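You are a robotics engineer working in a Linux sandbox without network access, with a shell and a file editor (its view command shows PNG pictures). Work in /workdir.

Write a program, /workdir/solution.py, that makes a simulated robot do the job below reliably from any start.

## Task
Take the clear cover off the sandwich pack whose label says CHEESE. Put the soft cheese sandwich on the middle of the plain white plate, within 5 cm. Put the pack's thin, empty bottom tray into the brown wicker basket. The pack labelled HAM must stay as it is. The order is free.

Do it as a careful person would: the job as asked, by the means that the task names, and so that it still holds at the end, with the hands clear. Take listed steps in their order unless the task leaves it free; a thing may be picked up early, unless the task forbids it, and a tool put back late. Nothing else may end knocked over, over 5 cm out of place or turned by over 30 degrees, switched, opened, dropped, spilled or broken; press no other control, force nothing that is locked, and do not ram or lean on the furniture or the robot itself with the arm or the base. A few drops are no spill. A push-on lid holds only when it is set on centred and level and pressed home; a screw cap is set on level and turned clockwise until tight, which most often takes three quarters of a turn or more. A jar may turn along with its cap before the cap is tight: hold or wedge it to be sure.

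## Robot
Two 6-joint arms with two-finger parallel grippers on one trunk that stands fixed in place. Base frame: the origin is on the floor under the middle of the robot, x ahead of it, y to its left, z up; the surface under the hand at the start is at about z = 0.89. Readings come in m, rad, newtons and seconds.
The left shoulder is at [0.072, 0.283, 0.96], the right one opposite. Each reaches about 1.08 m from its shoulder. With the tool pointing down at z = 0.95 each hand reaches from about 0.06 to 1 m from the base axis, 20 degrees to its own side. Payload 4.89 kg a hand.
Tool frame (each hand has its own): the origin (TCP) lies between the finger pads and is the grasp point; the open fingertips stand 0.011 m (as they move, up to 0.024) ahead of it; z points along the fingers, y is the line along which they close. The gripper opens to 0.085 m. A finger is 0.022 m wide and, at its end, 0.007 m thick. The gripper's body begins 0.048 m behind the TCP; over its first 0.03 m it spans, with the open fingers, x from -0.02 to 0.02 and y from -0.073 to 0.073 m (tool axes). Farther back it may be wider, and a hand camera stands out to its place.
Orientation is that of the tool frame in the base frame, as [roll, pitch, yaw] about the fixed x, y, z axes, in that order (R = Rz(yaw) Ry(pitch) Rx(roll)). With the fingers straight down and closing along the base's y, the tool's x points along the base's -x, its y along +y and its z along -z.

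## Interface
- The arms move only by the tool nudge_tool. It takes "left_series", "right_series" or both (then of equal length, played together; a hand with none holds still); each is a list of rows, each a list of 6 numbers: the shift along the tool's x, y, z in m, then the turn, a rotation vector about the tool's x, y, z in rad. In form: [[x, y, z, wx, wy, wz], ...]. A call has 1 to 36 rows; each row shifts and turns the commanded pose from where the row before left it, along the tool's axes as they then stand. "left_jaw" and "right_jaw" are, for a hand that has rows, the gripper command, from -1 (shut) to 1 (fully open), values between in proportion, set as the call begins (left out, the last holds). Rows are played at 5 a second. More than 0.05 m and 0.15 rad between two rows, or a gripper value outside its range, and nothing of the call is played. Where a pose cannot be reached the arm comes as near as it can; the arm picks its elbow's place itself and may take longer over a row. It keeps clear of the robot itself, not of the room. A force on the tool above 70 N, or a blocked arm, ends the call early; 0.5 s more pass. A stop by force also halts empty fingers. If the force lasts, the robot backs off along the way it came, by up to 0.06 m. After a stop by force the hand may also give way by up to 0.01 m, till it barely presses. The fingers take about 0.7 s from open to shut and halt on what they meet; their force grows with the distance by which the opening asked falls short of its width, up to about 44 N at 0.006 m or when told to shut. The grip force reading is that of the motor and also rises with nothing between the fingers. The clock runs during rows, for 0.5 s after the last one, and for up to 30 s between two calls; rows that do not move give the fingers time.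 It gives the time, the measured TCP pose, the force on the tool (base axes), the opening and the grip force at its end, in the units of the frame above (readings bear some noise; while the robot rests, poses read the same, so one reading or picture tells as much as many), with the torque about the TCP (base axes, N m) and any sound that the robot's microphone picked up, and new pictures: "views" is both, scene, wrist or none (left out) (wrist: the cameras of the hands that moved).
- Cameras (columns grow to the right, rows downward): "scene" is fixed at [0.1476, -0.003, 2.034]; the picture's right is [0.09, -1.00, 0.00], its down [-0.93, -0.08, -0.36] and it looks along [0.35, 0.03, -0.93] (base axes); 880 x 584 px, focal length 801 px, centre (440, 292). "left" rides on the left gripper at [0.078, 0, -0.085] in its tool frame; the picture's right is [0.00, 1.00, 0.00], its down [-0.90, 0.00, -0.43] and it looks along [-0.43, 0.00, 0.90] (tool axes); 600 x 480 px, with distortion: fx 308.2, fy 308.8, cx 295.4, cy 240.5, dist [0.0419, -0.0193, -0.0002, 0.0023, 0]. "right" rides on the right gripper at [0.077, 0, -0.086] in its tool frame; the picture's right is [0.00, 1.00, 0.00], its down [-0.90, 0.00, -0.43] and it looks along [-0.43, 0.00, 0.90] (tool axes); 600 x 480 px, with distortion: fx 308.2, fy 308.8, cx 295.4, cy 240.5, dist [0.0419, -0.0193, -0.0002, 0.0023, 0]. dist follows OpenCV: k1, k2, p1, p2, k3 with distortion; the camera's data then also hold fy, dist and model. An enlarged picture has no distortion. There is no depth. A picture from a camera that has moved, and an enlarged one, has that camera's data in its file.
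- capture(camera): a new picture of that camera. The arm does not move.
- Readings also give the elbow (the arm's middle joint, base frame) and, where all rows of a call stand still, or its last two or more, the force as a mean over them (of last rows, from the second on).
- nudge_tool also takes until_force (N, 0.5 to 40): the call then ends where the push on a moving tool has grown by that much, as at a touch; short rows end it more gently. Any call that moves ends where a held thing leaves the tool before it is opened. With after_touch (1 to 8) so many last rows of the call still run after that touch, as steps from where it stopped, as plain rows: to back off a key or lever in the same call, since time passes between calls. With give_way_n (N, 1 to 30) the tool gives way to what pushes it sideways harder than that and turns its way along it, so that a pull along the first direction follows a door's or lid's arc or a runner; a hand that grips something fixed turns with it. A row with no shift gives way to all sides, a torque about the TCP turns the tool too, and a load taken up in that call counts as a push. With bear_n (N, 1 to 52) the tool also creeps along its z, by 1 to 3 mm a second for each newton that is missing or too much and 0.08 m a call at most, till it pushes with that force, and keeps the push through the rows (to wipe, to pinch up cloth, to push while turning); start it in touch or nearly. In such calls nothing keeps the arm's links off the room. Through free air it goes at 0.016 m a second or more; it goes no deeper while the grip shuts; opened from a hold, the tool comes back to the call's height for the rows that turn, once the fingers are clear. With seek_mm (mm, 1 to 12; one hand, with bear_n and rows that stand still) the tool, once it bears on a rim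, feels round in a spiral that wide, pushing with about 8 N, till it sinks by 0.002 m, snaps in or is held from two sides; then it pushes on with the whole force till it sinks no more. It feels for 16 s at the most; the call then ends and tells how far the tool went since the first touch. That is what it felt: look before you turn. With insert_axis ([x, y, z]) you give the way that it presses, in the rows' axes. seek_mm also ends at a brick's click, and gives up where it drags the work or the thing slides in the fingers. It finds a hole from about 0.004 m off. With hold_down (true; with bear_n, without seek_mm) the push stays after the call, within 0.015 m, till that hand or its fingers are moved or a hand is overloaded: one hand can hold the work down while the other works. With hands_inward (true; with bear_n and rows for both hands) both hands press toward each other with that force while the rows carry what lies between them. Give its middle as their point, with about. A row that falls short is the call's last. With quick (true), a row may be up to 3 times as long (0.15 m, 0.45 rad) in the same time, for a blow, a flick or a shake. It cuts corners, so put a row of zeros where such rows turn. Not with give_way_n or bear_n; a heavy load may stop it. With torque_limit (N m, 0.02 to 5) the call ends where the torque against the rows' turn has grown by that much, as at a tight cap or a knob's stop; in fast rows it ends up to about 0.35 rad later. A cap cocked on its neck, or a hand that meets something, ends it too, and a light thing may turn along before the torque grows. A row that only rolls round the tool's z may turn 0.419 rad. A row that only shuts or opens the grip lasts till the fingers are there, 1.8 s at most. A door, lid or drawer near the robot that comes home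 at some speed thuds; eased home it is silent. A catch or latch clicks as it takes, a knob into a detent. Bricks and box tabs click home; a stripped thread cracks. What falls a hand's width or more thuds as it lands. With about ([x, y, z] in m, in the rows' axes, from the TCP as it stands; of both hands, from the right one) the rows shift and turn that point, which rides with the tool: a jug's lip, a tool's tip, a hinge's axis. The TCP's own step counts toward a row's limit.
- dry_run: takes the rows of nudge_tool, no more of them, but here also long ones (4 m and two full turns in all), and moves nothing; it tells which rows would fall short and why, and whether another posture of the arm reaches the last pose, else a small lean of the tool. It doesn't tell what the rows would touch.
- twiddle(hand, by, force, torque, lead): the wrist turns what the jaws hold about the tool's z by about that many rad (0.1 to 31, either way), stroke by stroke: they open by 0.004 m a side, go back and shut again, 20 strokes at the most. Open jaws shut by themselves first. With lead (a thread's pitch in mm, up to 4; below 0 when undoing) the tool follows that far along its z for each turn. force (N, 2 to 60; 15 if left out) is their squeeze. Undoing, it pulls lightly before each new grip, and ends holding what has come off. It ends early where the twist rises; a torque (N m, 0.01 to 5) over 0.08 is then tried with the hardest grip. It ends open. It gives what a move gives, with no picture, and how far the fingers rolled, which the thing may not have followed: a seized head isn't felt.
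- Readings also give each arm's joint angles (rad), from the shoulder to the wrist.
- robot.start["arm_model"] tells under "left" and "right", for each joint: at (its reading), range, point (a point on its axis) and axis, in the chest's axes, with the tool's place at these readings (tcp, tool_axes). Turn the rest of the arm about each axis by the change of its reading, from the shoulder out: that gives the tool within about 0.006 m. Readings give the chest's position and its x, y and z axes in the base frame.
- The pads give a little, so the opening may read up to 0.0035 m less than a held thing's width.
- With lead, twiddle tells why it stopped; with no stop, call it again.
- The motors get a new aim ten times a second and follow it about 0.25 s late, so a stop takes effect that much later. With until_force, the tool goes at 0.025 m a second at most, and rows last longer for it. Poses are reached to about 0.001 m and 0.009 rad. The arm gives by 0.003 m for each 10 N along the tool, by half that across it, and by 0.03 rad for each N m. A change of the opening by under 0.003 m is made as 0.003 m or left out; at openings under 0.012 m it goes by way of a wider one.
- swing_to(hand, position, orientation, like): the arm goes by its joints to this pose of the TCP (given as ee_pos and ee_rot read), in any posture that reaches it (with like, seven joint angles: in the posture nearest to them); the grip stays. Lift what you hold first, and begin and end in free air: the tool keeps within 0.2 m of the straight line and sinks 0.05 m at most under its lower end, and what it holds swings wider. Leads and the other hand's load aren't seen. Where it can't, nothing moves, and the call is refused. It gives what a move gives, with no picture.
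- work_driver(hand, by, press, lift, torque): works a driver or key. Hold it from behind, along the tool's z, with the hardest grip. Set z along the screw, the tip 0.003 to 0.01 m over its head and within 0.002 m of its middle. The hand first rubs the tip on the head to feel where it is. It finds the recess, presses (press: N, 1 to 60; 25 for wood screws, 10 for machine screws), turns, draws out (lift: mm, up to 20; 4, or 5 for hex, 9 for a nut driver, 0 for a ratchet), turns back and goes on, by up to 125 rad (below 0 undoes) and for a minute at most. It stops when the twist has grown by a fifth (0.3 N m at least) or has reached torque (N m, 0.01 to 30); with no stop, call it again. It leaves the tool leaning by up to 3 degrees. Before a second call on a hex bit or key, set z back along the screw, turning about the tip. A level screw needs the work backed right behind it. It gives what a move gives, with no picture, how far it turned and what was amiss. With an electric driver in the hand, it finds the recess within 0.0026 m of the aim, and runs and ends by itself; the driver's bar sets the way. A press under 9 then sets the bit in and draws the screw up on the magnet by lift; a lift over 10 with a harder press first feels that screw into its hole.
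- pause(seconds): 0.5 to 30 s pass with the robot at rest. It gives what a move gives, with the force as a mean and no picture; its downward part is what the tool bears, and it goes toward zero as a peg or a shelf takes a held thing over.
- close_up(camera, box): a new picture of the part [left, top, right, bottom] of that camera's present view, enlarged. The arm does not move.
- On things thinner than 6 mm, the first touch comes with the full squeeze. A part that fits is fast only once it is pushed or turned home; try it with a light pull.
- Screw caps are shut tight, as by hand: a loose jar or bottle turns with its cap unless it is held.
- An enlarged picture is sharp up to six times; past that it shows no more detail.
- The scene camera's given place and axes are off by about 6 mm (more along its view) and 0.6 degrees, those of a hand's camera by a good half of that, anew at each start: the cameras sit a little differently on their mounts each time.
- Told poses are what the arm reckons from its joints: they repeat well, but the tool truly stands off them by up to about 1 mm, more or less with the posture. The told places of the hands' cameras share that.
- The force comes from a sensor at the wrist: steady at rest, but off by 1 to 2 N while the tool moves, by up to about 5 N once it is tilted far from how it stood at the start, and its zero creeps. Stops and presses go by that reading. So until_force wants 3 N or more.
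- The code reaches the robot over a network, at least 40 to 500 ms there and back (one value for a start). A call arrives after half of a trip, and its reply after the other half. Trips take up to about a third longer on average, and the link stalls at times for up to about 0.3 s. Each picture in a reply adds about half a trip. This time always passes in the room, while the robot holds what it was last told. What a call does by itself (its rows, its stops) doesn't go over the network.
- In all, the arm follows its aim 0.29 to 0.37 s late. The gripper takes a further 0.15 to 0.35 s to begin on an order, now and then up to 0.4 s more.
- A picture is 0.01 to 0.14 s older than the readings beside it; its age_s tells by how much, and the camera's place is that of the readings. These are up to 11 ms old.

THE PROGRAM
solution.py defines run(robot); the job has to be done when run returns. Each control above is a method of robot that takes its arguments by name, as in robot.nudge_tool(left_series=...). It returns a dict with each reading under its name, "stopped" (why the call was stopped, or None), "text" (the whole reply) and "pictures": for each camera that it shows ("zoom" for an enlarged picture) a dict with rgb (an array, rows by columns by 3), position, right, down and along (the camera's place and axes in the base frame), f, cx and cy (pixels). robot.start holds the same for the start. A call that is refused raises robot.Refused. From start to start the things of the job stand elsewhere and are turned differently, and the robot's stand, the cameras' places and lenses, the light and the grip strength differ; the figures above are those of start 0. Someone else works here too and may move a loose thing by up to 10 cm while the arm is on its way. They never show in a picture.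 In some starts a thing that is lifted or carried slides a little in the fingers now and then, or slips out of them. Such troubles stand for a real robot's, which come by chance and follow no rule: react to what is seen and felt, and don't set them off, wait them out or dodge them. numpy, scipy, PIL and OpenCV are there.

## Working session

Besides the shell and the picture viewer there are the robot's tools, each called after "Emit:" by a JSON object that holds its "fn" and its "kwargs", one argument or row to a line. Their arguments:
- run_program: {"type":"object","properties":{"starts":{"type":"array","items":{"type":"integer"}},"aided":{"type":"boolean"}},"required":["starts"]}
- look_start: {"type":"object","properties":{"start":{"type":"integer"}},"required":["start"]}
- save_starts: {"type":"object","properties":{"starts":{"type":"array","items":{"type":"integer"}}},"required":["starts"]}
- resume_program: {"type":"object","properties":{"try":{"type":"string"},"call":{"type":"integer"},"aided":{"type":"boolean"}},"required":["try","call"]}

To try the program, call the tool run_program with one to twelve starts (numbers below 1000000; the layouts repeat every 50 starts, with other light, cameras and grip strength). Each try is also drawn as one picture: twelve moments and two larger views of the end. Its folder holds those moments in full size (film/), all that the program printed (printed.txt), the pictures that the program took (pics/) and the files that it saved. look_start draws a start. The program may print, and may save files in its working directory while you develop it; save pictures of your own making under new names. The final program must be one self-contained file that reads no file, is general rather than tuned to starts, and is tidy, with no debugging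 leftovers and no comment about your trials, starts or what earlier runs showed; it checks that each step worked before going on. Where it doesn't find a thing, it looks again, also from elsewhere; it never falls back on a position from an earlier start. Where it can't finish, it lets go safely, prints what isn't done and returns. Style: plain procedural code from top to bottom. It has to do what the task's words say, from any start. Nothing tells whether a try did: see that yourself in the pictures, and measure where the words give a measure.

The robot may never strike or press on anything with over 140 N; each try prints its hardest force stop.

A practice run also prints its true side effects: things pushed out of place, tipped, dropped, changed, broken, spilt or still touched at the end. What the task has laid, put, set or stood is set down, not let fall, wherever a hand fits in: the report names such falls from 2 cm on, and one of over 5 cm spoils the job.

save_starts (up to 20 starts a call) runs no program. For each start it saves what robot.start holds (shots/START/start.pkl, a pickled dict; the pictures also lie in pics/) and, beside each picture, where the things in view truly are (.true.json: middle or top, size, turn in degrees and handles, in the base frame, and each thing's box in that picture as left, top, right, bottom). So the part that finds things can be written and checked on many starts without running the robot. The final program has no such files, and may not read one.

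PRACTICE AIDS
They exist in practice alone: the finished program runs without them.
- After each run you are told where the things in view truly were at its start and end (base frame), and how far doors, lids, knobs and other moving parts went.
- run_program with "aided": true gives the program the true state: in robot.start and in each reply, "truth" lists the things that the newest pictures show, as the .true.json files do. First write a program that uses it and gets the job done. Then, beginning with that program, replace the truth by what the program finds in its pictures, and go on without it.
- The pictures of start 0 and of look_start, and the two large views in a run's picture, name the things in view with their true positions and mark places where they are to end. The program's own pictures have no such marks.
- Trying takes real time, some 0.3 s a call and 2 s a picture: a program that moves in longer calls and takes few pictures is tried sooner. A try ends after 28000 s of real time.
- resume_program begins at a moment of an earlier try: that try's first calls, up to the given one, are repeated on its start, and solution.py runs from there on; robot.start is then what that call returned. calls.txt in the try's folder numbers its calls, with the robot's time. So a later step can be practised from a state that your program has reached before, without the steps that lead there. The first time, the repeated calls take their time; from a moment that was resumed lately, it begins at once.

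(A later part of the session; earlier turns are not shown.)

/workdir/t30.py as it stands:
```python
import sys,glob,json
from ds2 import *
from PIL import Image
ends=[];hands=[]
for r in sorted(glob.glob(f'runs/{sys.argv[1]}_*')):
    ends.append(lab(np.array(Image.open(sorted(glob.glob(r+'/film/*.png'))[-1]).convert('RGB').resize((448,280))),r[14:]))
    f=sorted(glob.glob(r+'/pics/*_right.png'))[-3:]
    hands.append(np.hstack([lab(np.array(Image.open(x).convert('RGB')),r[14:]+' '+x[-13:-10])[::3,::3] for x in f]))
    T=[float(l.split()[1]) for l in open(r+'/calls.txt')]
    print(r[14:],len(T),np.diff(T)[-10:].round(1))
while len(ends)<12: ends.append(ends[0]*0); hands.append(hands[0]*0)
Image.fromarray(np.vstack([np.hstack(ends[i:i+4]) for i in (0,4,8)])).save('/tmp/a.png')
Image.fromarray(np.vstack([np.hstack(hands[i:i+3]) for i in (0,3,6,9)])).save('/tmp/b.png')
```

Emit:
{"fn": "run_program", "kwargs": {
  "starts": [1341,1302,1307,1311,1316,1323,1329,1334,1339,1343,1347,1349]
}}

```text
start 1341: the program ran to its end; ended at 188 s after 78 calls; force stops 0; side effects: none; picture: runs/061_start1341/film.png
truly, at the start (base frame, m): sandwich pack middle [0.62, -0.1, 0.894], turned -90.0 degrees; cheese sandwich middle [0.619, -0.101, 0.915]; side plate middle [0.793, 0.18, 0.9], turned -55.0 degrees; wicker basket middle [0.639, -0.383, 0.939], turned -39.0 degrees; sandwich pack cover middle [0.616, -0.1, 0.939], turned -90.0 degrees
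truly, at the end (base frame, m): sandwich pack middle [0.639, -0.383, 0.9], turned -129.0 degrees; cheese sandwich middle [0.796, 0.179, 0.918]; side plate middle [0.793, 0.18, 0.9], turned -55.0 degrees; wicker basket middle [0.639, -0.383, 0.939], turned -39.0 degrees; fork middle [0.577, -0.741, 0.907], turned -37.0 degrees; fork middle [0.558, -0.765, 0.903], turned -34.0 degrees; mug middle [0.72, 0.615, 0.937], turned -140.0 degrees; sandwich pack cover middle [0.756, 0.485, 0.939], turned -96.0 degrees; spotted plate middle [0.55, -0.8, 0.899], turned -90.0 degrees; ham sandwich middle [0.76, 0.485, 0.916]
The job is done.

start 1302: the program ran to its end; ended at 182 s after 77 calls; force stops 0; side effects: none; picture: runs/061_start1302/film.png
truly, at the start (base frame, m): sandwich pack middle [0.62, -0.1, 0.894], turned -90.0 degrees; cheese sandwich middle [0.619, -0.101, 0.915]; side plate middle [0.604, 0.155, 0.9], turned 3.0 degrees; wicker basket middle [0.765, -0.407, 0.939], turned 22.0 degrees; sandwich pack cover middle [0.616, -0.1, 0.939], turned -90.0 degrees
truly, at the end (base frame, m): sandwich pack middle [0.765, -0.409, 0.9], turned -68.0 degrees; cheese sandwich middle [0.609, 0.156, 0.918]; side plate middle [0.604, 0.155, 0.9], turned 3.0 degrees; wicker basket middle [0.765, -0.407, 0.939], turned 22.0 degrees; fork middle [0.577, -0.741, 0.907], turned -37.0 degrees; fork middle [0.558, -0.765, 0.903], turned -34.0 degrees; mug middle [0.72, 0.615, 0.937], turned -140.0 degrees; sandwich pack cover middle [0.756, 0.485, 0.939], turned -96.0 degrees; spotted plate middle [0.55, -0.8, 0.899], turned -90.0 degrees; ham sandwich middle [0.76, 0.485, 0.916]
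truly, parts that move: microwave door turns from 0 (shut) to 98 (open) degrees: 0 at the start, 0 to 0 on the way, 0 at the end
The job is done.

start 1307: the program ran to its end; ended at 197 s after 79 calls; force stops 0; side effects: none; picture: runs/061_start1307/film.png
truly, at the start (base frame, m): sandwich pack middle [0.57, -0.1, 0.894], turned -90.0 degrees; cheese sandwich middle [0.569, -0.101, 0.915]; side plate middle [0.65, 0.072, 0.9], turned 83.0 degrees; wicker basket middle [0.66, -0.319, 0.939], turned 48.0 degrees; sandwich pack cover middle [0.566, -0.1, 0.939], turned -90.0 degrees
truly, at the end (base frame, m): sandwich pack middle [0.66, -0.32, 0.9], turned 138.0 degrees; cheese sandwich middle [0.654, 0.071, 0.918]; side plate middle [0.65, 0.072, 0.9], turned 83.0 degrees; wicker basket middle [0.66, -0.319, 0.939], turned 48.0 degrees; fork middle [0.527, -0.741, 0.907], turned -37.0 degrees; sandwich pack cover middle [0.706, 0.485, 0.939], turned -96.0 degrees; mug middle [0.67, 0.615, 0.937], turned -140.0 degrees; fork middle [0.508, -0.765, 0.903], turned -34.0 degrees; ham sandwich middle [0.71, 0.485, 0.916]; sandwich pack middle [0.71, 0.485, 0.894], turned -96.0 degrees; spotted plate middle [0.5, -0.8, 0.899], turned -90.0 degrees; microwave door middle [0.675, -0.802, 1.043], turned to 0.0 degrees (shut 0.0, open 98.0)
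truly, parts that move: microwave door turns from 0 (shut) to 98 (open) degrees: 0 at the start, 0 to 0 on the way, 0 at the end
The job is done.

start 1311: the program ran to its end; ended at 217 s after 79 calls; force stops 0; side effects: none; picture: runs/061_start1311/film.png
truly, at the start (base frame, m): sandwich pack middle [0.62, -0.05, 0.894], turned -90.0 degrees; cheese sandwich middle [0.619, -0.051, 0.915]; side plate middle [0.678, 0.267, 0.9], turned 170.0 degrees; wicker basket middle [0.827, -0.32, 0.939], turned 76.0 degrees; sandwich pack cover middle [0.616, -0.05, 0.939], turned -90.0 degrees
truly, at the end (base frame, m): sandwich pack middle [0.826, -0.32, 0.9], turned 167.0 degrees; cheese sandwich middle [0.682, 0.267, 0.918]; side plate middle [0.678, 0.267, 0.9], turned 170.0 degrees; wicker basket middle [0.827, -0.32, 0.939], turned 76.0 degrees; fork middle [0.577, -0.691, 0.907], turned -37.0 degrees; fork middle [0.558, -0.715, 0.903], turned -34.0 degrees; spotted plate middle [0.55, -0.75, 0.899], turned -90.0 degrees; sandwich pack cover middle [0.756, 0.535, 0.939], turned -96.0 degrees; ham sandwich middle [0.76, 0.535, 0.916]
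truly, parts that move: microwave door turns from 0 (shut) to 98 (open) degrees: 0 at the start, 0 to 0 on the way, 0 at the end; top drawer slides from 0 (shut) to 380 (open) mm: 0 at the start, 0 to 0 on the way, 0 at the end
The job is done.

start 1316: the program ran to its end; ended at 184 s after 77 calls; force stops 0; side effects: none; picture: runs/061_start1316/film.png
truly, at the start (base frame, m): sandwich pack middle [0.62, -0.05, 0.894], turned -90.0 degrees; cheese sandwich middle [0.619, -0.051, 0.915]; side plate middle [0.521, 0.247, 0.9], turned -54.0 degrees; wicker basket middle [0.763, -0.271, 0.939], turned 22.0 degrees; sandwich pack cover middle [0.616, -0.05, 0.939], turned -90.0 degrees
truly, at the end (base frame, m): sandwich pack middle [0.763, -0.272, 0.9], turned -68.0 degrees; cheese sandwich middle [0.525, 0.247, 0.918]; side plate middle [0.521, 0.247, 0.9], turned -54.0 degrees; wicker basket middle [0.763, -0.271, 0.939], turned 22.0 degrees; fork middle [0.577, -0.691, 0.907], turned -37.0 degrees; fork middle [0.558, -0.715, 0.903], turned -34.0 degrees; spotted plate middle [0.55, -0.75, 0.899], turned -90.0 degrees; sandwich pack cover middle [0.756, 0.535, 0.939], turned -96.0 degrees; ham sandwich middle [0.76, 0.535, 0.916]
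truly, parts that move: microwave door turns from 0 (shut) to 98 (open) degrees: 0 at the start, 0 to 0 on the way, 0 at the end; top drawer slides from 0 (shut) to 380 (open) mm: 0 at the start, 0 to 0 on the way, 0 at the end
The job is done.

start 1323: the program ran to its end; ended at 195 s after 78 calls; force stops 0; side effects: none; picture: runs/061_start1323/film.png
truly, at the start (base frame, m): sandwich pack middle [0.57, -0.05, 0.894], turned -90.0 degrees; cheese sandwich middle [0.569, -0.05, 0.915]; side plate middle [0.493, 0.353, 0.9], turned -76.0 degrees; wicker basket middle [0.784, -0.263, 0.939], turned -113.0 degrees; sandwich pack cover middle [0.566, -0.05, 0.939], turned -90.0 degrees
truly, at the end (base frame, m): sandwich pack middle [0.787, -0.259, 0.9], turned 156.0 degrees; cheese sandwich middle [0.496, 0.353, 0.918]; side plate middle [0.493, 0.353, 0.9], turned -76.0 degrees; wicker basket middle [0.784, -0.263, 0.939], turned -113.0 degrees; fork middle [0.527, -0.691, 0.907], turned -37.0 degrees; fork middle [0.509, -0.715, 0.903], turned -34.0 degrees; spotted plate middle [0.5, -0.75, 0.899], turned -90.0 degrees; sandwich pack cover middle [0.706, 0.535, 0.939], turned -96.0 degrees; ham sandwich middle [0.71, 0.535, 0.916]; microwave door middle [0.675, -0.752, 1.043], turned to 0.0 degrees (shut 0.0, open 98.0); mug middle [0.67, 0.665, 0.937], turned -140.0 degrees; sandwich pack middle [0.71, 0.535, 0.894], turned -96.0 degrees
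truly, parts that move: top drawer slides from 0 (shut) to 380 (open) mm: 0 at the start, 0 to 0 on the way, 0 at the end; microwave door turns from 0 (shut) to 98 (open) degrees: 0 at the start, 0 to 0 on the way, 0 at the end
The job is done.

start 1329: the program ran to its end; ended at 200 s after 79 calls; force stops 0; side effects: none; picture: runs/061_start1329/film.png
truly, at the start (base frame, m): sandwich pack middle [0.62, -0.05, 0.894], turned -90.0 degrees; cheese sandwich middle [0.619, -0.05, 0.915]; side plate middle [0.565, 0.175, 0.9], turned 168.0 degrees; wicker basket middle [0.875, -0.262, 0.939], turned -15.0 degrees; sandwich pack cover middle [0.616, -0.05, 0.939], turned -90.0 degrees
truly, at the end (base frame, m): sandwich pack middle [0.877, -0.262, 0.9], turned -104.0 degrees; cheese sandwich middle [0.568, 0.176, 0.918]; side plate middle [0.565, 0.175, 0.9], turned 168.0 degrees; wicker basket middle [0.875, -0.262, 0.939], turned -15.0 degrees; fork middle [0.577, -0.691, 0.907], turned -37.0 degrees; fork middle [0.559, -0.715, 0.903], turned -34.0 degrees; spotted plate middle [0.55, -0.75, 0.899], turned -90.0 degrees; sandwich pack cover middle [0.756, 0.535, 0.939], turned -96.0 degrees; ham sandwich middle [0.76, 0.535, 0.916]
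The job is done.

start 1334: the program ran to its end; ended at 221 s after 89 calls; force stops 0; side effects: none; picture: runs/061_start1334/film.png
truly, at the start (base frame, m): sandwich pack middle [0.62, -0.05, 0.894], turned -90.0 degrees; cheese sandwich middle [0.619, -0.05, 0.915]; side plate middle [0.728, 0.177, 0.9], turned -58.0 degrees; wicker basket middle [0.714, -0.313, 0.939], turned 74.0 degrees
truly, at the end (base frame, m): sandwich pack middle [0.713, -0.31, 0.9], turned 163.0 degrees; cheese sandwich middle [0.732, 0.177, 0.918]; side plate middle [0.728, 0.177, 0.9], turned -58.0 degrees; wicker basket middle [0.714, -0.313, 0.939], turned 74.0 degrees; fork middle [0.577, -0.691, 0.907], turned -37.0 degrees; fork middle [0.559, -0.715, 0.903], turned -34.0 degrees; spotted plate middle [0.55, -0.75, 0.899], turned -90.0 degrees; sandwich pack cover middle [0.756, 0.535, 0.939], turned -96.0 degrees; ham sandwich middle [0.76, 0.535, 0.916]
truly, parts that move: microwave door turns from 0 (shut) to 98 (open) degrees: 0 at the start, 0 to 0 on the way, 0 at the end
The job is done.

start 1339: the program ran to its end; ended at 184 s after 80 calls; force stops 0; side effects: none; picture: runs/061_start1339/film.png
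truly, at the start (base frame, m): sandwich pack middle [0.67, -0.1, 0.894], turned -90.0 degrees; cheese sandwich middle [0.669, -0.101, 0.915]; side plate middle [0.559, 0.264, 0.9], turned -33.0 degrees; wicker basket middle [0.678, -0.399, 0.939], turned 22.0 degrees; sandwich pack cover middle [0.666, -0.1, 0.939], turned -90.0 degrees
truly, at the end (base frame, m): sandwich pack middle [0.68, -0.4, 0.9], turned -69.0 degrees; cheese sandwich middle [0.562, 0.263, 0.918]; side plate middle [0.559, 0.264, 0.9], turned -33.0 degrees; wicker basket middle [0.678, -0.399, 0.939], turned 22.0 degrees; fork middle [0.627, -0.741, 0.907], turned -37.0 degrees; fork middle [0.608, -0.765, 0.903], turned -34.0 degrees
truly, parts that move: microwave door turns from 0 (shut) to 98 (open) degrees: 0 at the start, 0 to 0 on the way, 0 at the end; top drawer slides from 0 (shut) to 380 (open) mm: 0 at the start, 0 to 0 on the way, 0 at the end
The job is done.

start 1343: the program ran to its end; ended at 203 s after 78 calls; force stops 0; side effects: none; picture: runs/061_start1343/film.png
truly, at the start (base frame, m): sandwich pack middle [0.62, -0.15, 0.894], turned -90.0 degrees; cheese sandwich middle [0.619, -0.15, 0.915]; side plate middle [0.792, 0.083, 0.9], turned -132.0 degrees; wicker basket middle [0.654, -0.395, 0.939], turned 140.0 degrees; sandwich pack cover middle [0.616, -0.15, 0.939], turned -90.0 degrees
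truly, at the end (base frame, m): sandwich pack middle [0.653, -0.397, 0.9], turned -131.0 degrees; cheese sandwich middle [0.797, 0.083, 0.918]; side plate middle [0.792, 0.083, 0.9], turned -132.0 degrees; wicker basket middle [0.654, -0.395, 0.939], turned 139.0 degrees; mug middle [0.72, 0.565, 0.937], turned -140.0 degrees; sandwich pack cover middle [0.756, 0.435, 0.939], turned -96.0 degrees; fork middle [0.577, -0.791, 0.907], turned -37.0 degrees; ham sandwich middle [0.76, 0.435, 0.916]
The job is done.

start 1347: the program ran to its end; ended at 204 s after 81 calls; force stops 0; side effects: none; picture: runs/061_start1347/film.png
truly, at the start (base frame, m): sandwich pack middle [0.57, -0.05, 0.894], turned -90.0 degrees; cheese sandwich middle [0.569, -0.05, 0.915]; side plate middle [0.749, 0.255, 0.9], turned -153.0 degrees; wicker basket middle [0.676, -0.367, 0.939], turned 31.0 degrees; sandwich pack cover middle [0.566, -0.05, 0.939], turned -90.0 degrees
truly, at the end (base frame, m): sandwich pack middle [0.677, -0.369, 0.9], turned -59.0 degrees; cheese sandwich middle [0.752, 0.255, 0.918]; side plate middle [0.749, 0.255, 0.9], turned -153.0 degrees; wicker basket middle [0.676, -0.367, 0.939], turned 31.0 degrees; fork middle [0.527, -0.691, 0.907], turned -37.0 degrees; fork middle [0.509, -0.715, 0.903], turned -34.0 degrees; spotted plate middle [0.5, -0.75, 0.899], turned -90.0 degrees; sandwich pack cover middle [0.706, 0.535, 0.939], turned -96.0 degrees; ham sandwich middle [0.71, 0.535, 0.916]; microwave door middle [0.675, -0.752, 1.043], turned to 0.0 degrees (shut 0.0, open 98.0); mug middle [0.67, 0.665, 0.937], turned -140.0 degrees; sandwich pack middle [0.71, 0.535, 0.894], turned -96.0 degrees
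truly, parts that move: microwave door turns from 0 (shut) to 98 (open) degrees: 0 at the start, 0 to 0 on the way, 0 at the end
The job is done.

start 1349: the program ran to its end; ended at 220 s after 89 calls; force stops 0; side effects: none; picture: runs/061_start1349/film.png
truly, at the start (base frame, m): sandwich pack middle [0.62, -0.05, 0.894], turned -90.0 degrees; cheese sandwich middle [0.619, -0.05, 0.915]; side plate middle [0.671, 0.213, 0.9], turned 171.0 degrees; wicker basket middle [0.917, -0.33, 0.939], turned 66.0 degrees; sandwich pack cover middle [0.616, -0.05, 0.939], turned -90.0 degrees
truly, at the end (base frame, m): sandwich pack middle [0.919, -0.328, 0.9], turned 157.0 degrees; cheese sandwich middle [0.674, 0.214, 0.918]; side plate middle [0.671, 0.213, 0.9], turned 171.0 degrees; wicker basket middle [0.917, -0.33, 0.939], turned 66.0 degrees; fork middle [0.577, -0.691, 0.907], turned -37.0 degrees; fork middle [0.559, -0.715, 0.903], turned -34.0 degrees; spotted plate middle [0.55, -0.75, 0.899], turned -90.0 degrees; sandwich pack cover middle [0.756, 0.535, 0.939], turned -96.0 degrees; ham sandwich middle [0.76, 0.535, 0.916]
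The job is done.
```

```bash
cd /workdir && python3 t30.py 061; ls runs/061_start1334 runs/061_start1334/pics | head -80; for s in 061_start1334 061_start1349 060_start1205 061_start1341; do echo == $s; cat runs/$s/printed.txt | head; cut -c1-150 runs/$s/calls.txt | head -45; done
```

```text
1302 77 [2.2 5.4 1.7 5.4 1.3 1.9 1.2 1.5 1.  3.4]
1307 79 [2.1 6.1 1.8 5.5 1.4 2.  1.3 5.8 1.1 2.4]
1311 79 [2.6 6.5 2.  5.8 1.6 2.1 1.6 1.7 1.5 3.5]
1316 77 [1.6 5.2 1.8 5.2 1.5 2.  1.3 1.6 1.2 3. ]
1323 78 [2.1 6.6 1.8 5.3 1.2 2.  1.4 5.7 1.3 2.9]
1329 79 [2.1 5.9 1.9 5.4 1.5 2.  1.5 1.7 1.2 3.5]
1334 89 [2.2 6.4 1.8 5.6 1.5 2.  1.4 1.6 1.2 3.6]
1339 80 [2.1 4.9 1.7 5.5 1.4 2.1 1.3 1.6 1.1 2.3]
1341 78 [2.3 4.5 1.8 5.4 1.4 1.9 1.2 1.5 1.2 2.1]
1343 78 [2.5 4.7 1.9 5.4 1.5 2.  1.5 1.7 1.4 2.3]
1347 81 [2.1 5.4 1.9 5.3 1.2 2.  1.3 1.6 1.2 2.4]
1349 89 [2.3 6.4 1.7 5.6 1.2 2.  1.4 5.8 1.2 3.6]
runs/061_start1334:
calls.txt
film
film.png
pics
printed.txt
solution.py

runs/061_start1334/pics:
000_left.json
000_left.png
000_right.json
000_right.png
000_scene.json
000_scene.png
002_right.json
002_right.png
004_right.json
004_right.png
005_right.json
005_right.png
006_right.json
006_right.png
008_right.json
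008_right.png
009_right.json
009_right.png
011_right.json
011_right.png
012_right.json
012_right.png
013_right.json
013_right.png
015_right.json
015_right.png
018_left.json
018_left.png
019_left.json
019_left.png
020_left.json
020_left.png
022_left.json
022_left.png
023_left.json
023_left.png
026_right.json
026_right.png
028_right.json
028_right.png
037_right.json
037_right.png
038_right.json
038_right.png
039_right.json
039_right.png
049_right.json
049_right.png
056_left.json
056_left.png
057_left.json
057_left.png
070_left.json
070_left.png
077_left.json
077_left.png
078_left.json
078_left.png
080_left.json
080_left.png
081_left.json
081_left.png
091_left.json
091_left.png
097_left.json
097_left.png
098_left.json
098_left.png
100_right.json
100_right.png
102_right.json
== 061_start1334
The job is done.
1 2.2 s nudge_tool
2 6.8 s nudge_tool
3 8.2 s nudge_tool
4 9.7 s nudge_tool
5 12.4 s nudge_tool
6 16.2 s nudge_tool
7 18.7 s nudge_tool
8 21.1 s nudge_tool
9 22.8 s nudge_tool
10 25.3 s nudge_tool
11 28.6 s nudge_tool
12 31.6 s nudge_tool
13 35.1 s nudge_tool
14 36.4 s nudge_tool
15 39.0 s nudge_tool
16 42.7 s nudge_tool
17 45.3 s nudge_tool
18 48.6 s nudge_tool
19 52.2 s nudge_tool
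20 54.2 s nudge_tool
21 57.1 s nudge_tool
22 59.3 s nudge_tool
23 62.1 s nudge_tool
24 63.3 s nudge_tool
25 64.9 s nudge_tool
26 66.5 s nudge_tool
27 67.7 s nudge_tool
28 69.2 s nudge_tool
29 71.3 s nudge_tool
30 74.2 s nudge_tool
31 76.4 s nudge_tool
32 77.8 s nudge_tool
33 79.5 s nudge_tool
34 80.9 s nudge_tool
35 82.5 s nudge_tool
36 83.7 s nudge_tool
37 85.5 s nudge_tool
38 90.8 s swing_to
39 94.2 s nudge_tool
40 96.8 s nudge_tool
41 100.6 s nudge_tool
42 102.7 s nudge_tool
43 105.6 s nudge_tool
44 107.8 s nudge_tool
45 109.8 s nudge_tool
== 061_start1349
The job is done.
1 2.6 s nudge_tool
2 7.0 s nudge_tool
3 8.4 s nudge_tool
4 9.8 s nudge_tool
5 12.4 s nudge_tool
6 16.1 s nudge_tool
7 18.6 s nudge_tool
8 21.1 s nudge_tool
9 22.7 s nudge_tool
10 26.2 s nudge_tool
11 29.2 s nudge_tool
12 33.0 s nudge_tool
13 36.2 s nudge_tool
14 37.5 s nudge_tool
15 40.0 s nudge_tool
16 43.7 s nudge_tool
17 46.2 s nudge_tool
18 49.1 s nudge_tool
19 52.6 s nudge_tool
20 54.6 s nudge_tool
21 57.5 s nudge_tool
22 59.6 s nudge_tool
23 62.5 s nudge_tool
24 63.7 s nudge_tool
25 65.0 s nudge_tool
26 66.7 s nudge_tool
27 67.8 s nudge_tool
28 69.3 s nudge_tool
29 71.3 s nudge_tool
30 74.1 s nudge_tool
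31 76.5 s nudge_tool
32 77.9 s nudge_tool
33 79.3 s nudge_tool
34 80.7 s nudge_tool
35 82.2 s nudge_tool
36 83.4 s nudge_tool
37 85.2 s nudge_tool
38 90.5 s swing_to
39 93.8 s nudge_tool
40 96.4 s nudge_tool
41 100.2 s nudge_tool
42 102.2 s nudge_tool
43 105.1 s nudge_tool
44 107.3 s nudge_tool
45 109.5 s nudge_tool
== 060_start1205
The job is done.
1 2.6 s nudge_tool
2 7.3 s nudge_tool
3 8.9 s nudge_tool
4 10.5 s nudge_tool
5 13.2 s nudge_tool
6 17.1 s nudge_tool
7 19.7 s nudge_tool
8 22.2 s nudge_tool
9 24.1 s nudge_tool
10 26.9 s nudge_tool
11 28.8 s nudge_tool
12 31.3 s nudge_tool
13 35.1 s nudge_tool
14 36.5 s nudge_tool
15 39.1 s nudge_tool
16 42.9 s nudge_tool
17 45.5 s nudge_tool
18 49.0 s nudge_tool
19 52.7 s nudge_tool
20 54.8 s nudge_tool
21 57.8 s nudge_tool
22 60.1 s nudge_tool
23 62.4 s nudge_tool
24 63.5 s nudge_tool
25 65.0 s nudge_tool
26 66.6 s nudge_tool
27 67.9 s nudge_tool
28 69.4 s nudge_tool
29 71.6 s nudge_tool
30 74.5 s nudge_tool
31 76.7 s nudge_tool
32 78.1 s nudge_tool
33 79.6 s nudge_tool
34 81.0 s nudge_tool
35 82.7 s nudge_tool
36 84.0 s nudge_tool
37 85.9 s nudge_tool
38 91.2 s swing_to
39 94.2 s nudge_tool
40 96.9 s nudge_tool
41 101.0 s nudge_tool
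42 103.1 s nudge_tool
43 106.1 s nudge_tool
44 108.5 s nudge_tool
45 110.8 s nudge_tool
== 061_start1341
The job is done.
1 2.8 s nudge_tool
2 7.4 s nudge_tool
3 8.7 s nudge_tool
4 10.1 s nudge_tool
5 12.6 s nudge_tool
6 16.4 s nudge_tool
7 18.8 s nudge_tool
8 20.9 s nudge_tool
9 22.5 s nudge_tool
10 24.7 s nudge_tool
11 26.9 s nudge_tool
12 29.2 s nudge_tool
13 33.1 s nudge_tool
14 34.3 s nudge_tool
15 36.7 s nudge_tool
16 40.4 s nudge_tool
17 42.8 s nudge_tool
18 46.2 s nudge_tool
19 49.6 s nudge_tool
20 51.6 s nudge_tool
21 54.4 s nudge_tool
22 56.4 s nudge_tool
23 58.6 s nudge_tool
24 59.9 s nudge_tool
25 61.2 s nudge_tool
26 62.8 s nudge_tool
27 64.0 s nudge_tool
28 65.7 s nudge_tool
29 71.0 s swing_to
30 74.1 s nudge_tool
31 76.7 s nudge_tool
32 80.6 s nudge_tool
33 82.5 s nudge_tool
34 85.3 s nudge_tool
35 87.6 s nudge_tool
36 89.1 s nudge_tool
37 90.5 s nudge_tool
38 91.8 s nudge_tool
39 94.6 s nudge_tool
40 96.6 s nudge_tool
41 98.0 s nudge_tool
42 99.5 s nudge_tool
43 100.7 s nudge_tool
44 105.0 s nudge_tool
45 108.5 s nudge_tool
```

```bash
cd /workdir && sed -n 330,700p solution.py
```

```text
    for word, width in (('CHEESE', 84), ('HAM', 52)):
        ink = cv2.putText(np.zeros((80, 400), np.uint8), word, (10, 60), cv2.FONT_HERSHEY_SIMPLEX, 2, 255, 8)
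        x, y, w, h = cv2.boundingRect(ink)
        ink = cv2.resize(ink[y:y + h, x:x + w], (width, 16), interpolation=cv2.INTER_AREA)
        ink = cv2.GaussianBlur(np.pad(ink, ((4, 2), ((94 - width) // 2,) * 2)), (0, 0), 1.3)
        scores[word] = max(cv2.matchTemplate(end, 255 - ink, cv2.TM_CCOEFF_NORMED).max() for end in ends)
    return max(scores, key=scores.get)


def spot_edge(pic):
    """The x at which the plain floor gives way to the veined counter top, or None."""
    grid = level_grid(pic['position'], TOP, 150, 0.0015)
    warm, seen = sample(pic, 'warm', grid)
    warm = cv2.GaussianBlur(warm, (0, 0), 1.5)
    count = seen.sum(1)
    veins = (np.minimum(np.abs(warm - cv2.blur(warm, (41, 1))), 0.06) * seen).sum(1) / np.maximum(count, 1)
    row = max((i for i in range(12, len(veins) - 24) if count[i - 12] > 100),
              key=lambda i: veins[i:i + 24].mean() - veins[i - 12:i].mean(), default=None)
    if row is None or veins[row:row + 24].mean() < 2 * veins[row - 12:row].mean():
        return None
    gx, gy = np.gradient(cv2.GaussianBlur(sample(pic, 'light', grid)[0], (0, 0), 1.0))
    line = (gx * gx / (gx * gx + gy * gy + 0.015 ** 2) * seen).sum(1)
    return grid[row - 4 + np.argmax(line[row - 4:row + 5]), 0, 0]


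def shows_tray_inside(pic, basket):
    """Whether a tray-sized pale patch lies within the basket's rim while the rim itself is bare."""
    step = 0.002
    grid = level_grid(basket, BASKET.outline[0, 2], 85, step)
    warm, seen = sample(pic, 'warm', grid)
    depth = -distance_to(BASKET, basket, grid)
    rim = seen & (depth > 0.004) & (depth < 0.010)
    pale = cv2.GaussianBlur(warm, (0, 0), 1.5) < 0.55 * np.median(warm[rim])
    return np.sum(pale & seen & (depth > 0.012)) * step ** 2 > 0.002 and pale[rim].mean() < 0.04


# ------------------------------------------------------------------ room on the counter

def distance_to(kind, at, points):
    """How far points lie outside a thing's footprint (below 0: inside)."""
    local = (points[..., 0] - at[0] + 1j * (points[..., 1] - at[1])) * np.exp(-1j * np.radians(at[2]))
    x, y = np.abs(local.real) - kind.size[0], np.abs(local.imag) - kind.size[1]
    return np.hypot(np.maximum(x, 0), np.maximum(y, 0)) + np.minimum(np.maximum(x, y), 0) - kind.size[2]


def lack_of_room(job, body, poses, others, margin):
    """By how much a body (its points as x + iy) at each of these poses is nearer to the others than the margin."""
    points = poses[..., :1] + 1j * poses[..., 1:2] + np.exp(1j * np.radians(poses[..., 2:3])) * np.array(body)
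    points = np.stack([points.real, points.imag], -1)
    return sum(np.maximum(margin - distance_to(other, job.at[other.name], points).min(-1), 0) for other in others)


def crowding(job, kind, poses, others):
    """By how much a gripped thing at each of these poses lacks room from the others and from the edge."""
    body = [complex(x * kind.size[0], y * kind.size[1]) for x in (-1, -0.5, 0, 0.5, 1) for y in (-1, 0, 1)]
    return lack_of_room(job, body + HAND, poses, others, 0.022) + np.maximum(job.edge + 0.025 - poses[..., 0], 0)


def out_of_reach(hand, poses):
    return np.maximum(np.hypot(poses[..., 0] - SHOULDER[hand][0], poses[..., 1] - SHOULDER[hand][1]) - 0.85, 0)


def poses_around(at, reach, step):
    grid = level_grid(at, at[2], int(reach / step), step).reshape(-1, 3)
    return np.c_[grid, np.zeros(len(grid))]


def via_point(job, hand, kind, start, goal, others):
    """The pose by way of which a thing goes low over the counter from start to goal, short and with room."""
    vias = poses_around((start + goal) / 2, 0.2, 0.02)
    shares = np.linspace(0, 1, 12)[:, None, None]
    cost = 10 * out_of_reach(hand, vias)
    for end in (start, goal):
        length = np.hypot(*(vias - end)[:, :2].T)
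        cost += length * (1 + 0.2 * length + 200 * crowding(job, kind, end + shares * (vias - end), others).mean(0))
    return vias[np.argmin(cost)]


# ------------------------------------------------------------------ moving

def tool_pose(job, hand):
    return np.array(job.now[hand + '_ee_pos']), Rotation.from_euler('xyz', job.now[hand + '_ee_rot'])


def upright(yaw):
    """The tool pointing down, with its camera looking along this heading."""
    return Rotation.from_euler('yz', [180, yaw], degrees=True)


def level(yaw):
    """The tool pointing along this heading, with its camera on top."""
    return Rotation.from_euler('yz', [270, yaw + 180], degrees=True)


def above(hand, at, z):
    """The tool's pose over a thing: upright, or leaning outward as far as the arm's reach asks."""
    position = np.array([at[0], at[1], z])
    out = position - SHOULDER[hand]
    axis = np.array([out[1], -out[0], 0]) / np.hypot(*out[:2])
    for lean in np.radians(np.arange(40)):
        rotation = Rotation.from_rotvec(axis * lean) * upright(at[2])
        wrist = out - rotation.apply([0, 0, 0.242])
        span = np.sqrt(max(wrist[:2] @ wrist[:2] - 0.127 ** 2, 0))
        if np.hypot(span - 0.1 * np.cos(lean), wrist[2] - 0.1 * np.sin(lean)) < 0.80:
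            break
    return position, rotation


def move(job, hand, poses, pace=0.04, **options):
    """Takes the tool through the poses in straight lines; tells whether it got there without a stop."""
    position, rotation = tool_pose(job, hand)
    rows = []
    for goal, goal_rotation in poses:
        turn = (rotation.inv() * goal_rotation).as_rotvec()
        count = int(max(np.linalg.norm(goal - position) / pace, np.linalg.norm(turn) / 0.14)) + 1
        for _ in range(count):
            rows.append(np.r_[rotation.inv().apply(goal - position) / count, turn / count].tolist())
            rotation = rotation * Rotation.from_rotvec(turn / count)
        position = goal
    if 'views' in options:
        rows.append([0.0] * 6)
    for first in range(0, len(rows), 36):
        job.now = job.robot.nudge_tool(**{hand + '_series': rows[first:first + 36]}, **options)
        if job.now['stopped']:
            return False
    return np.linalg.norm(tool_pose(job, hand)[0] - position) < 0.008


def set_jaws(job, hand, opening, wait=1):
    job.now = job.robot.nudge_tool(**{hand + '_series': [[0.0] * 6] * wait, hand + '_jaw': opening / OPEN * 2 - 1})


def stopped_as(job, words):
    return words in (job.now['stopped'] or '')


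def holds(job, hand):
    return job.now[hand + '_grasp_force'] > 1.2 and not stopped_as(job, 'left the tool')


def under_hand(job, hand, lift=0.0):
    position, rotation = tool_pose(job, hand)
    back = rotation.apply([1, 0, 0])
    return np.array([position[0], position[1], np.degrees(np.arctan2(-back[1], -back[0])), lift])


def travel(job, hand, at, z, **options):
    """Takes the hand over a place, rising clear of the things on the counter first and never turning round the back."""
    here, height = under_hand(job, hand), tool_pose(job, hand)[0][2]
    stops = [(here, CLEAR)] if height < CLEAR - 0.005 else []
    if abs(at[2] - here[2]) > 150:
        stops.append(((here[:3] + at[:3]) / 2, z))
    return move(job, hand, [above(hand, *stop) for stop in stops + [(at, z)]], **options)


def rest(job, hand):
    travel(job, hand, REST[hand], TOP + 0.26)


def view_from(job, hand, at, z):
    travel(job, hand, at, z, views='wrist')
    return picture(job, hand, job.now)


def lower(job, hand, at, z, slack, pace=0.005, **options):
    """Lowers the tool till it touches or is at z; tells whether it came within slack of z."""
    for _ in range(2):
        move(job, hand, [above(hand, at, z)], pace, until_force=3.5, **options)
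        if tool_pose(job, hand)[0][2] < z + slack:
            return True
        if stopped_as(job, 'left the tool') or stopped_as(job, 'blocked'):
            break
    return False


# ------------------------------------------------------------------ finding things

def close_in(job, hand, kind, guess):
    """Looks at a thing from above till two looks agree. Returns its pose, or None."""
    misses = 0
    for _ in range(7):
        guess = np.r_[guess[:2], nearest_yaw(guess[2], 0.2 * under_hand(job, hand)[2]), guess[3]]
        back = 0.035 if kind is BASKET else 0.0
        job.view = view_from(job, hand, ahead(guess, -back), kind.view + 0.05 * misses * (kind is not BASKET))
        at = spot(job.view, kind, guess, 0.14 + 0.04 * misses)
        if at is None:
            misses += 1
            if misses > 1:
                break
        elif same_pose(at, guess):
            return np.r_[at[:2], nearest_yaw(at[2], guess[2]), at[3]]
        else:
            guess = np.r_[at[:3], guess[3]]
    return None


def overviews(job, hand):
    """Pictures of the counter from ever new places."""
    yield from job.first_views
    for lookout in LOOKOUTS[hand]:
        yield view_from(job, hand, lookout, TOP + 0.27)
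        yield picture(job, 'scene', job.robot.capture(camera='scene'))


def guesses(job, hand, kind):
    """Places where a thing may be: where it was last, then where it is sighted round there or, at first, anywhere."""
    last = job.at.get(kind.name)
    if last is not None:
        yield last
    for pic in overviews(job, hand):
        for at in sightings(pic, kind, MIDDLE, 0.6) if last is None else sightings(pic, kind, last, 0.3):
            if out_of_reach(hand, at) < 0.15 and apart(at, job.now[OTHER[hand] + '_ee_pos']) > 0.2:
                yield at


def locate(job, hand, kind):
    """Finds a thing, notes its pose and leaves the hand above it. Returns the pose, or None."""
    for guess in guesses(job, hand, kind):
        at = close_in(job, hand, kind, guess)
        if at is not None:
            job.at[kind.name] = np.r_[at[:3], guess[3]]
            return at
    print(f'The {kind.name} is nowhere to be seen.')
    return None


def note_moved(job, pic):
    """Updates the plate's and the basket's poses where a picture shows that they have been moved."""
    for kind in (PLATE, BASKET):
        _, fit, seen = fit_outline(pic, kind, job.at[kind.name])
        at = spot(pic, kind, job.at[kind.name], 0.11) if fit < 0.6 or seen < 0.2 else None
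        if at is not None:
            job.at[kind.name] = np.r_[at[:3], 0]


def calibrate(job, hand, kind, at, lift):
    """Finds how the hand's camera sits on its mount, from two turned views of a thing of known height."""
    rows, seen_at = [], []
    for turn in (-50, 50):
        pic = view_from(job, hand, (at[0], at[1], at[2] + turn), kind.view)
        found = spot(pic, kind, at, 0.03)
        if found is None:
            return False
        rows.append(np.c_[np.eye(3)[:, :2], -camera_axes(pic)])
        seen_at += [found[0], found[1], found[3] - lift]
    solved, left_over, rank, _ = np.linalg.lstsq(np.vstack(rows), seen_at, rcond=None)
    still = spot(view_from(job, hand, at, kind.view), kind, at, 0.03)
    if still is None or apart(still, at) > 0.003 or rank < 5 or left_over[0] > 0.004 ** 2:
        return False
    job.mount[hand] += solved[2:]
    return True


def find_cheese_pack(job):
    """Reads the labels of the packs, the nearest first. Returns the hand that is over the CHEESE pack, or None."""
    others = []
    for hand in ('right', 'left'):
        for guess in guesses(job, hand, COVER):
            if all(apart(guess, other) > 0.07 for other in others):
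                at = close_in(job, hand, COVER, guess)
                word = None if at is None else read_label(job.view, at)
                if word == 'CHEESE':
                    job.at['cover'] = np.r_[at[:3], TRAY_HEIGHT]
                    return hand
                if word is not None:
                    others.append(at)
        rest(job, hand)
    print('No pack labelled CHEESE is to be seen.')
    return None


def find_edge(job):
    """The x of the counter's front edge, measured with the camera right over it, or None."""
    for x, y in ((0.45, -0.14), (0.38, -0.20), (0.52, -0.08), (0.32, -0.14)):
        rough = spot_edge(view_from(job, 'right', (x, y, 0), TOP + 0.26))
        if rough is not None:
            edge = spot_edge(view_from(job, 'right', (rough + 0.088, y, 0), CLEAR))
            if edge is not None and abs(edge - rough) < 0.03:
                return edge
    print("The counter's edge is not to be seen.")
    return None


def survey(job):
    """Finds the things of the job and the counter's edge, and calibrates both hand cameras on the way."""
    job.first_views = [picture(job, camera, job.now) for camera in ('scene', 'right', 'left')]
    rest(job, 'left')
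    hand = find_cheese_pack(job)
    if hand is None:
        return False
    if hand == 'left':
        rest(job, 'left')
    for _ in range(3):
        at = locate(job, 'right', COVER)
        if at is None or calibrate(job, 'right', COVER, at, TRAY_HEIGHT):
            break
    job.edge = find_edge(job)
    if job.edge is None or locate(job, 'right', BASKET) is None:
        return False
    rest(job, 'right')
    for _ in range(3):
        at = locate(job, 'left', PLATE)
        if at is None or calibrate(job, 'left', PLATE, at, 0.0):
            break
    rest(job, 'left')
    job.first_views = []
    job.home = job.at['cover']
    return 'plate' in job.at


# ------------------------------------------------------------------ picking up and setting down

def still_there(job, hand, kind, at):
    """Whether the hand's newest picture shows the thing at this pose."""
    pic = picture(job, hand, job.now)
    if kind is SANDWICH:
        found, fit = fit_sandwich(pic, at, 0.03)
        return fit > kind.good - 0.1 and same_pose(found, at, 0.016, 10)
    start = min(poses_around(at, 0.005, 0.0015) + (0, 0, 0, at[3]), key=lambda pose: misfit(pic, kind, pose))
    found, fit, _ = fit_outline(pic, kind, start)
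    return fit > kind.good and same_pose(found, at, 0.008, 5)


def squeeze_gently(job, hand):
    """Closes the fingers in small steps till they hold a soft thing, well short of denting it."""
    for opening in np.arange(0.056, 0.03, -0.0032):
        set_jaws(job, hand, opening, wait=2)
        if job.now[hand + '_grasp_force'] > 2.8:
            return True
    return False


def grasp(job, hand, kind, at, back=0.0, deeper=0.0):
    """Grips a thing that lies under the hand, this far behind its middle; tells whether the hand holds it."""
    hold, z = ahead(at, -back), kind.grip + at[3]
    near = z + (0.048 if kind is COVER else 0.04)
    ready = move(job, hand, [above(hand, hold, near)], 0.03, views='wrist') and still_there(job, hand, kind, at)
    if ready and kind is COVER:
        ready = lower(job, hand, hold, z, 0.004)
    elif ready:
        ready = lower(job, hand, hold, z - deeper, deeper + 0.003, views='wrist') and still_there(job, hand, kind, at)
    if not ready:
        return False
    if kind is SANDWICH:
        gripped = squeeze_gently(job, hand)
    else:
        set_jaws(job, hand, kind.width - 0.006)
        gripped = abs(job.now[hand + '_finger_gap'] - kind.width) < 0.003 and holds(job, hand)
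    if not gripped:
        set_jaws(job, hand, OPEN)
    return gripped


def carry(job, hand, stops, **options):
    """Carries the held thing through (pose, height) stops; tells whether the hand still holds it."""
    move(job, hand, [above(hand, at, z) for at, z in stops], 0.035, **options)
    return holds(job, hand)


def release(job, hand, kind, lift=0.0, opening=OPEN):
    """Opens the hand, notes where the thing should now be, and rises clear of it."""
    job.at[kind.name] = under_hand(job, hand, lift)
    set_jaws(job, hand, opening)
    move(job, hand, [above(hand, job.at[kind.name], max(CLEAR, tool_pose(job, hand)[0][2]))], 0.025)
    if opening < OPEN:
        set_jaws(job, hand, OPEN)


# ------------------------------------------------------------------ the cover

def edge_pose(job):
```

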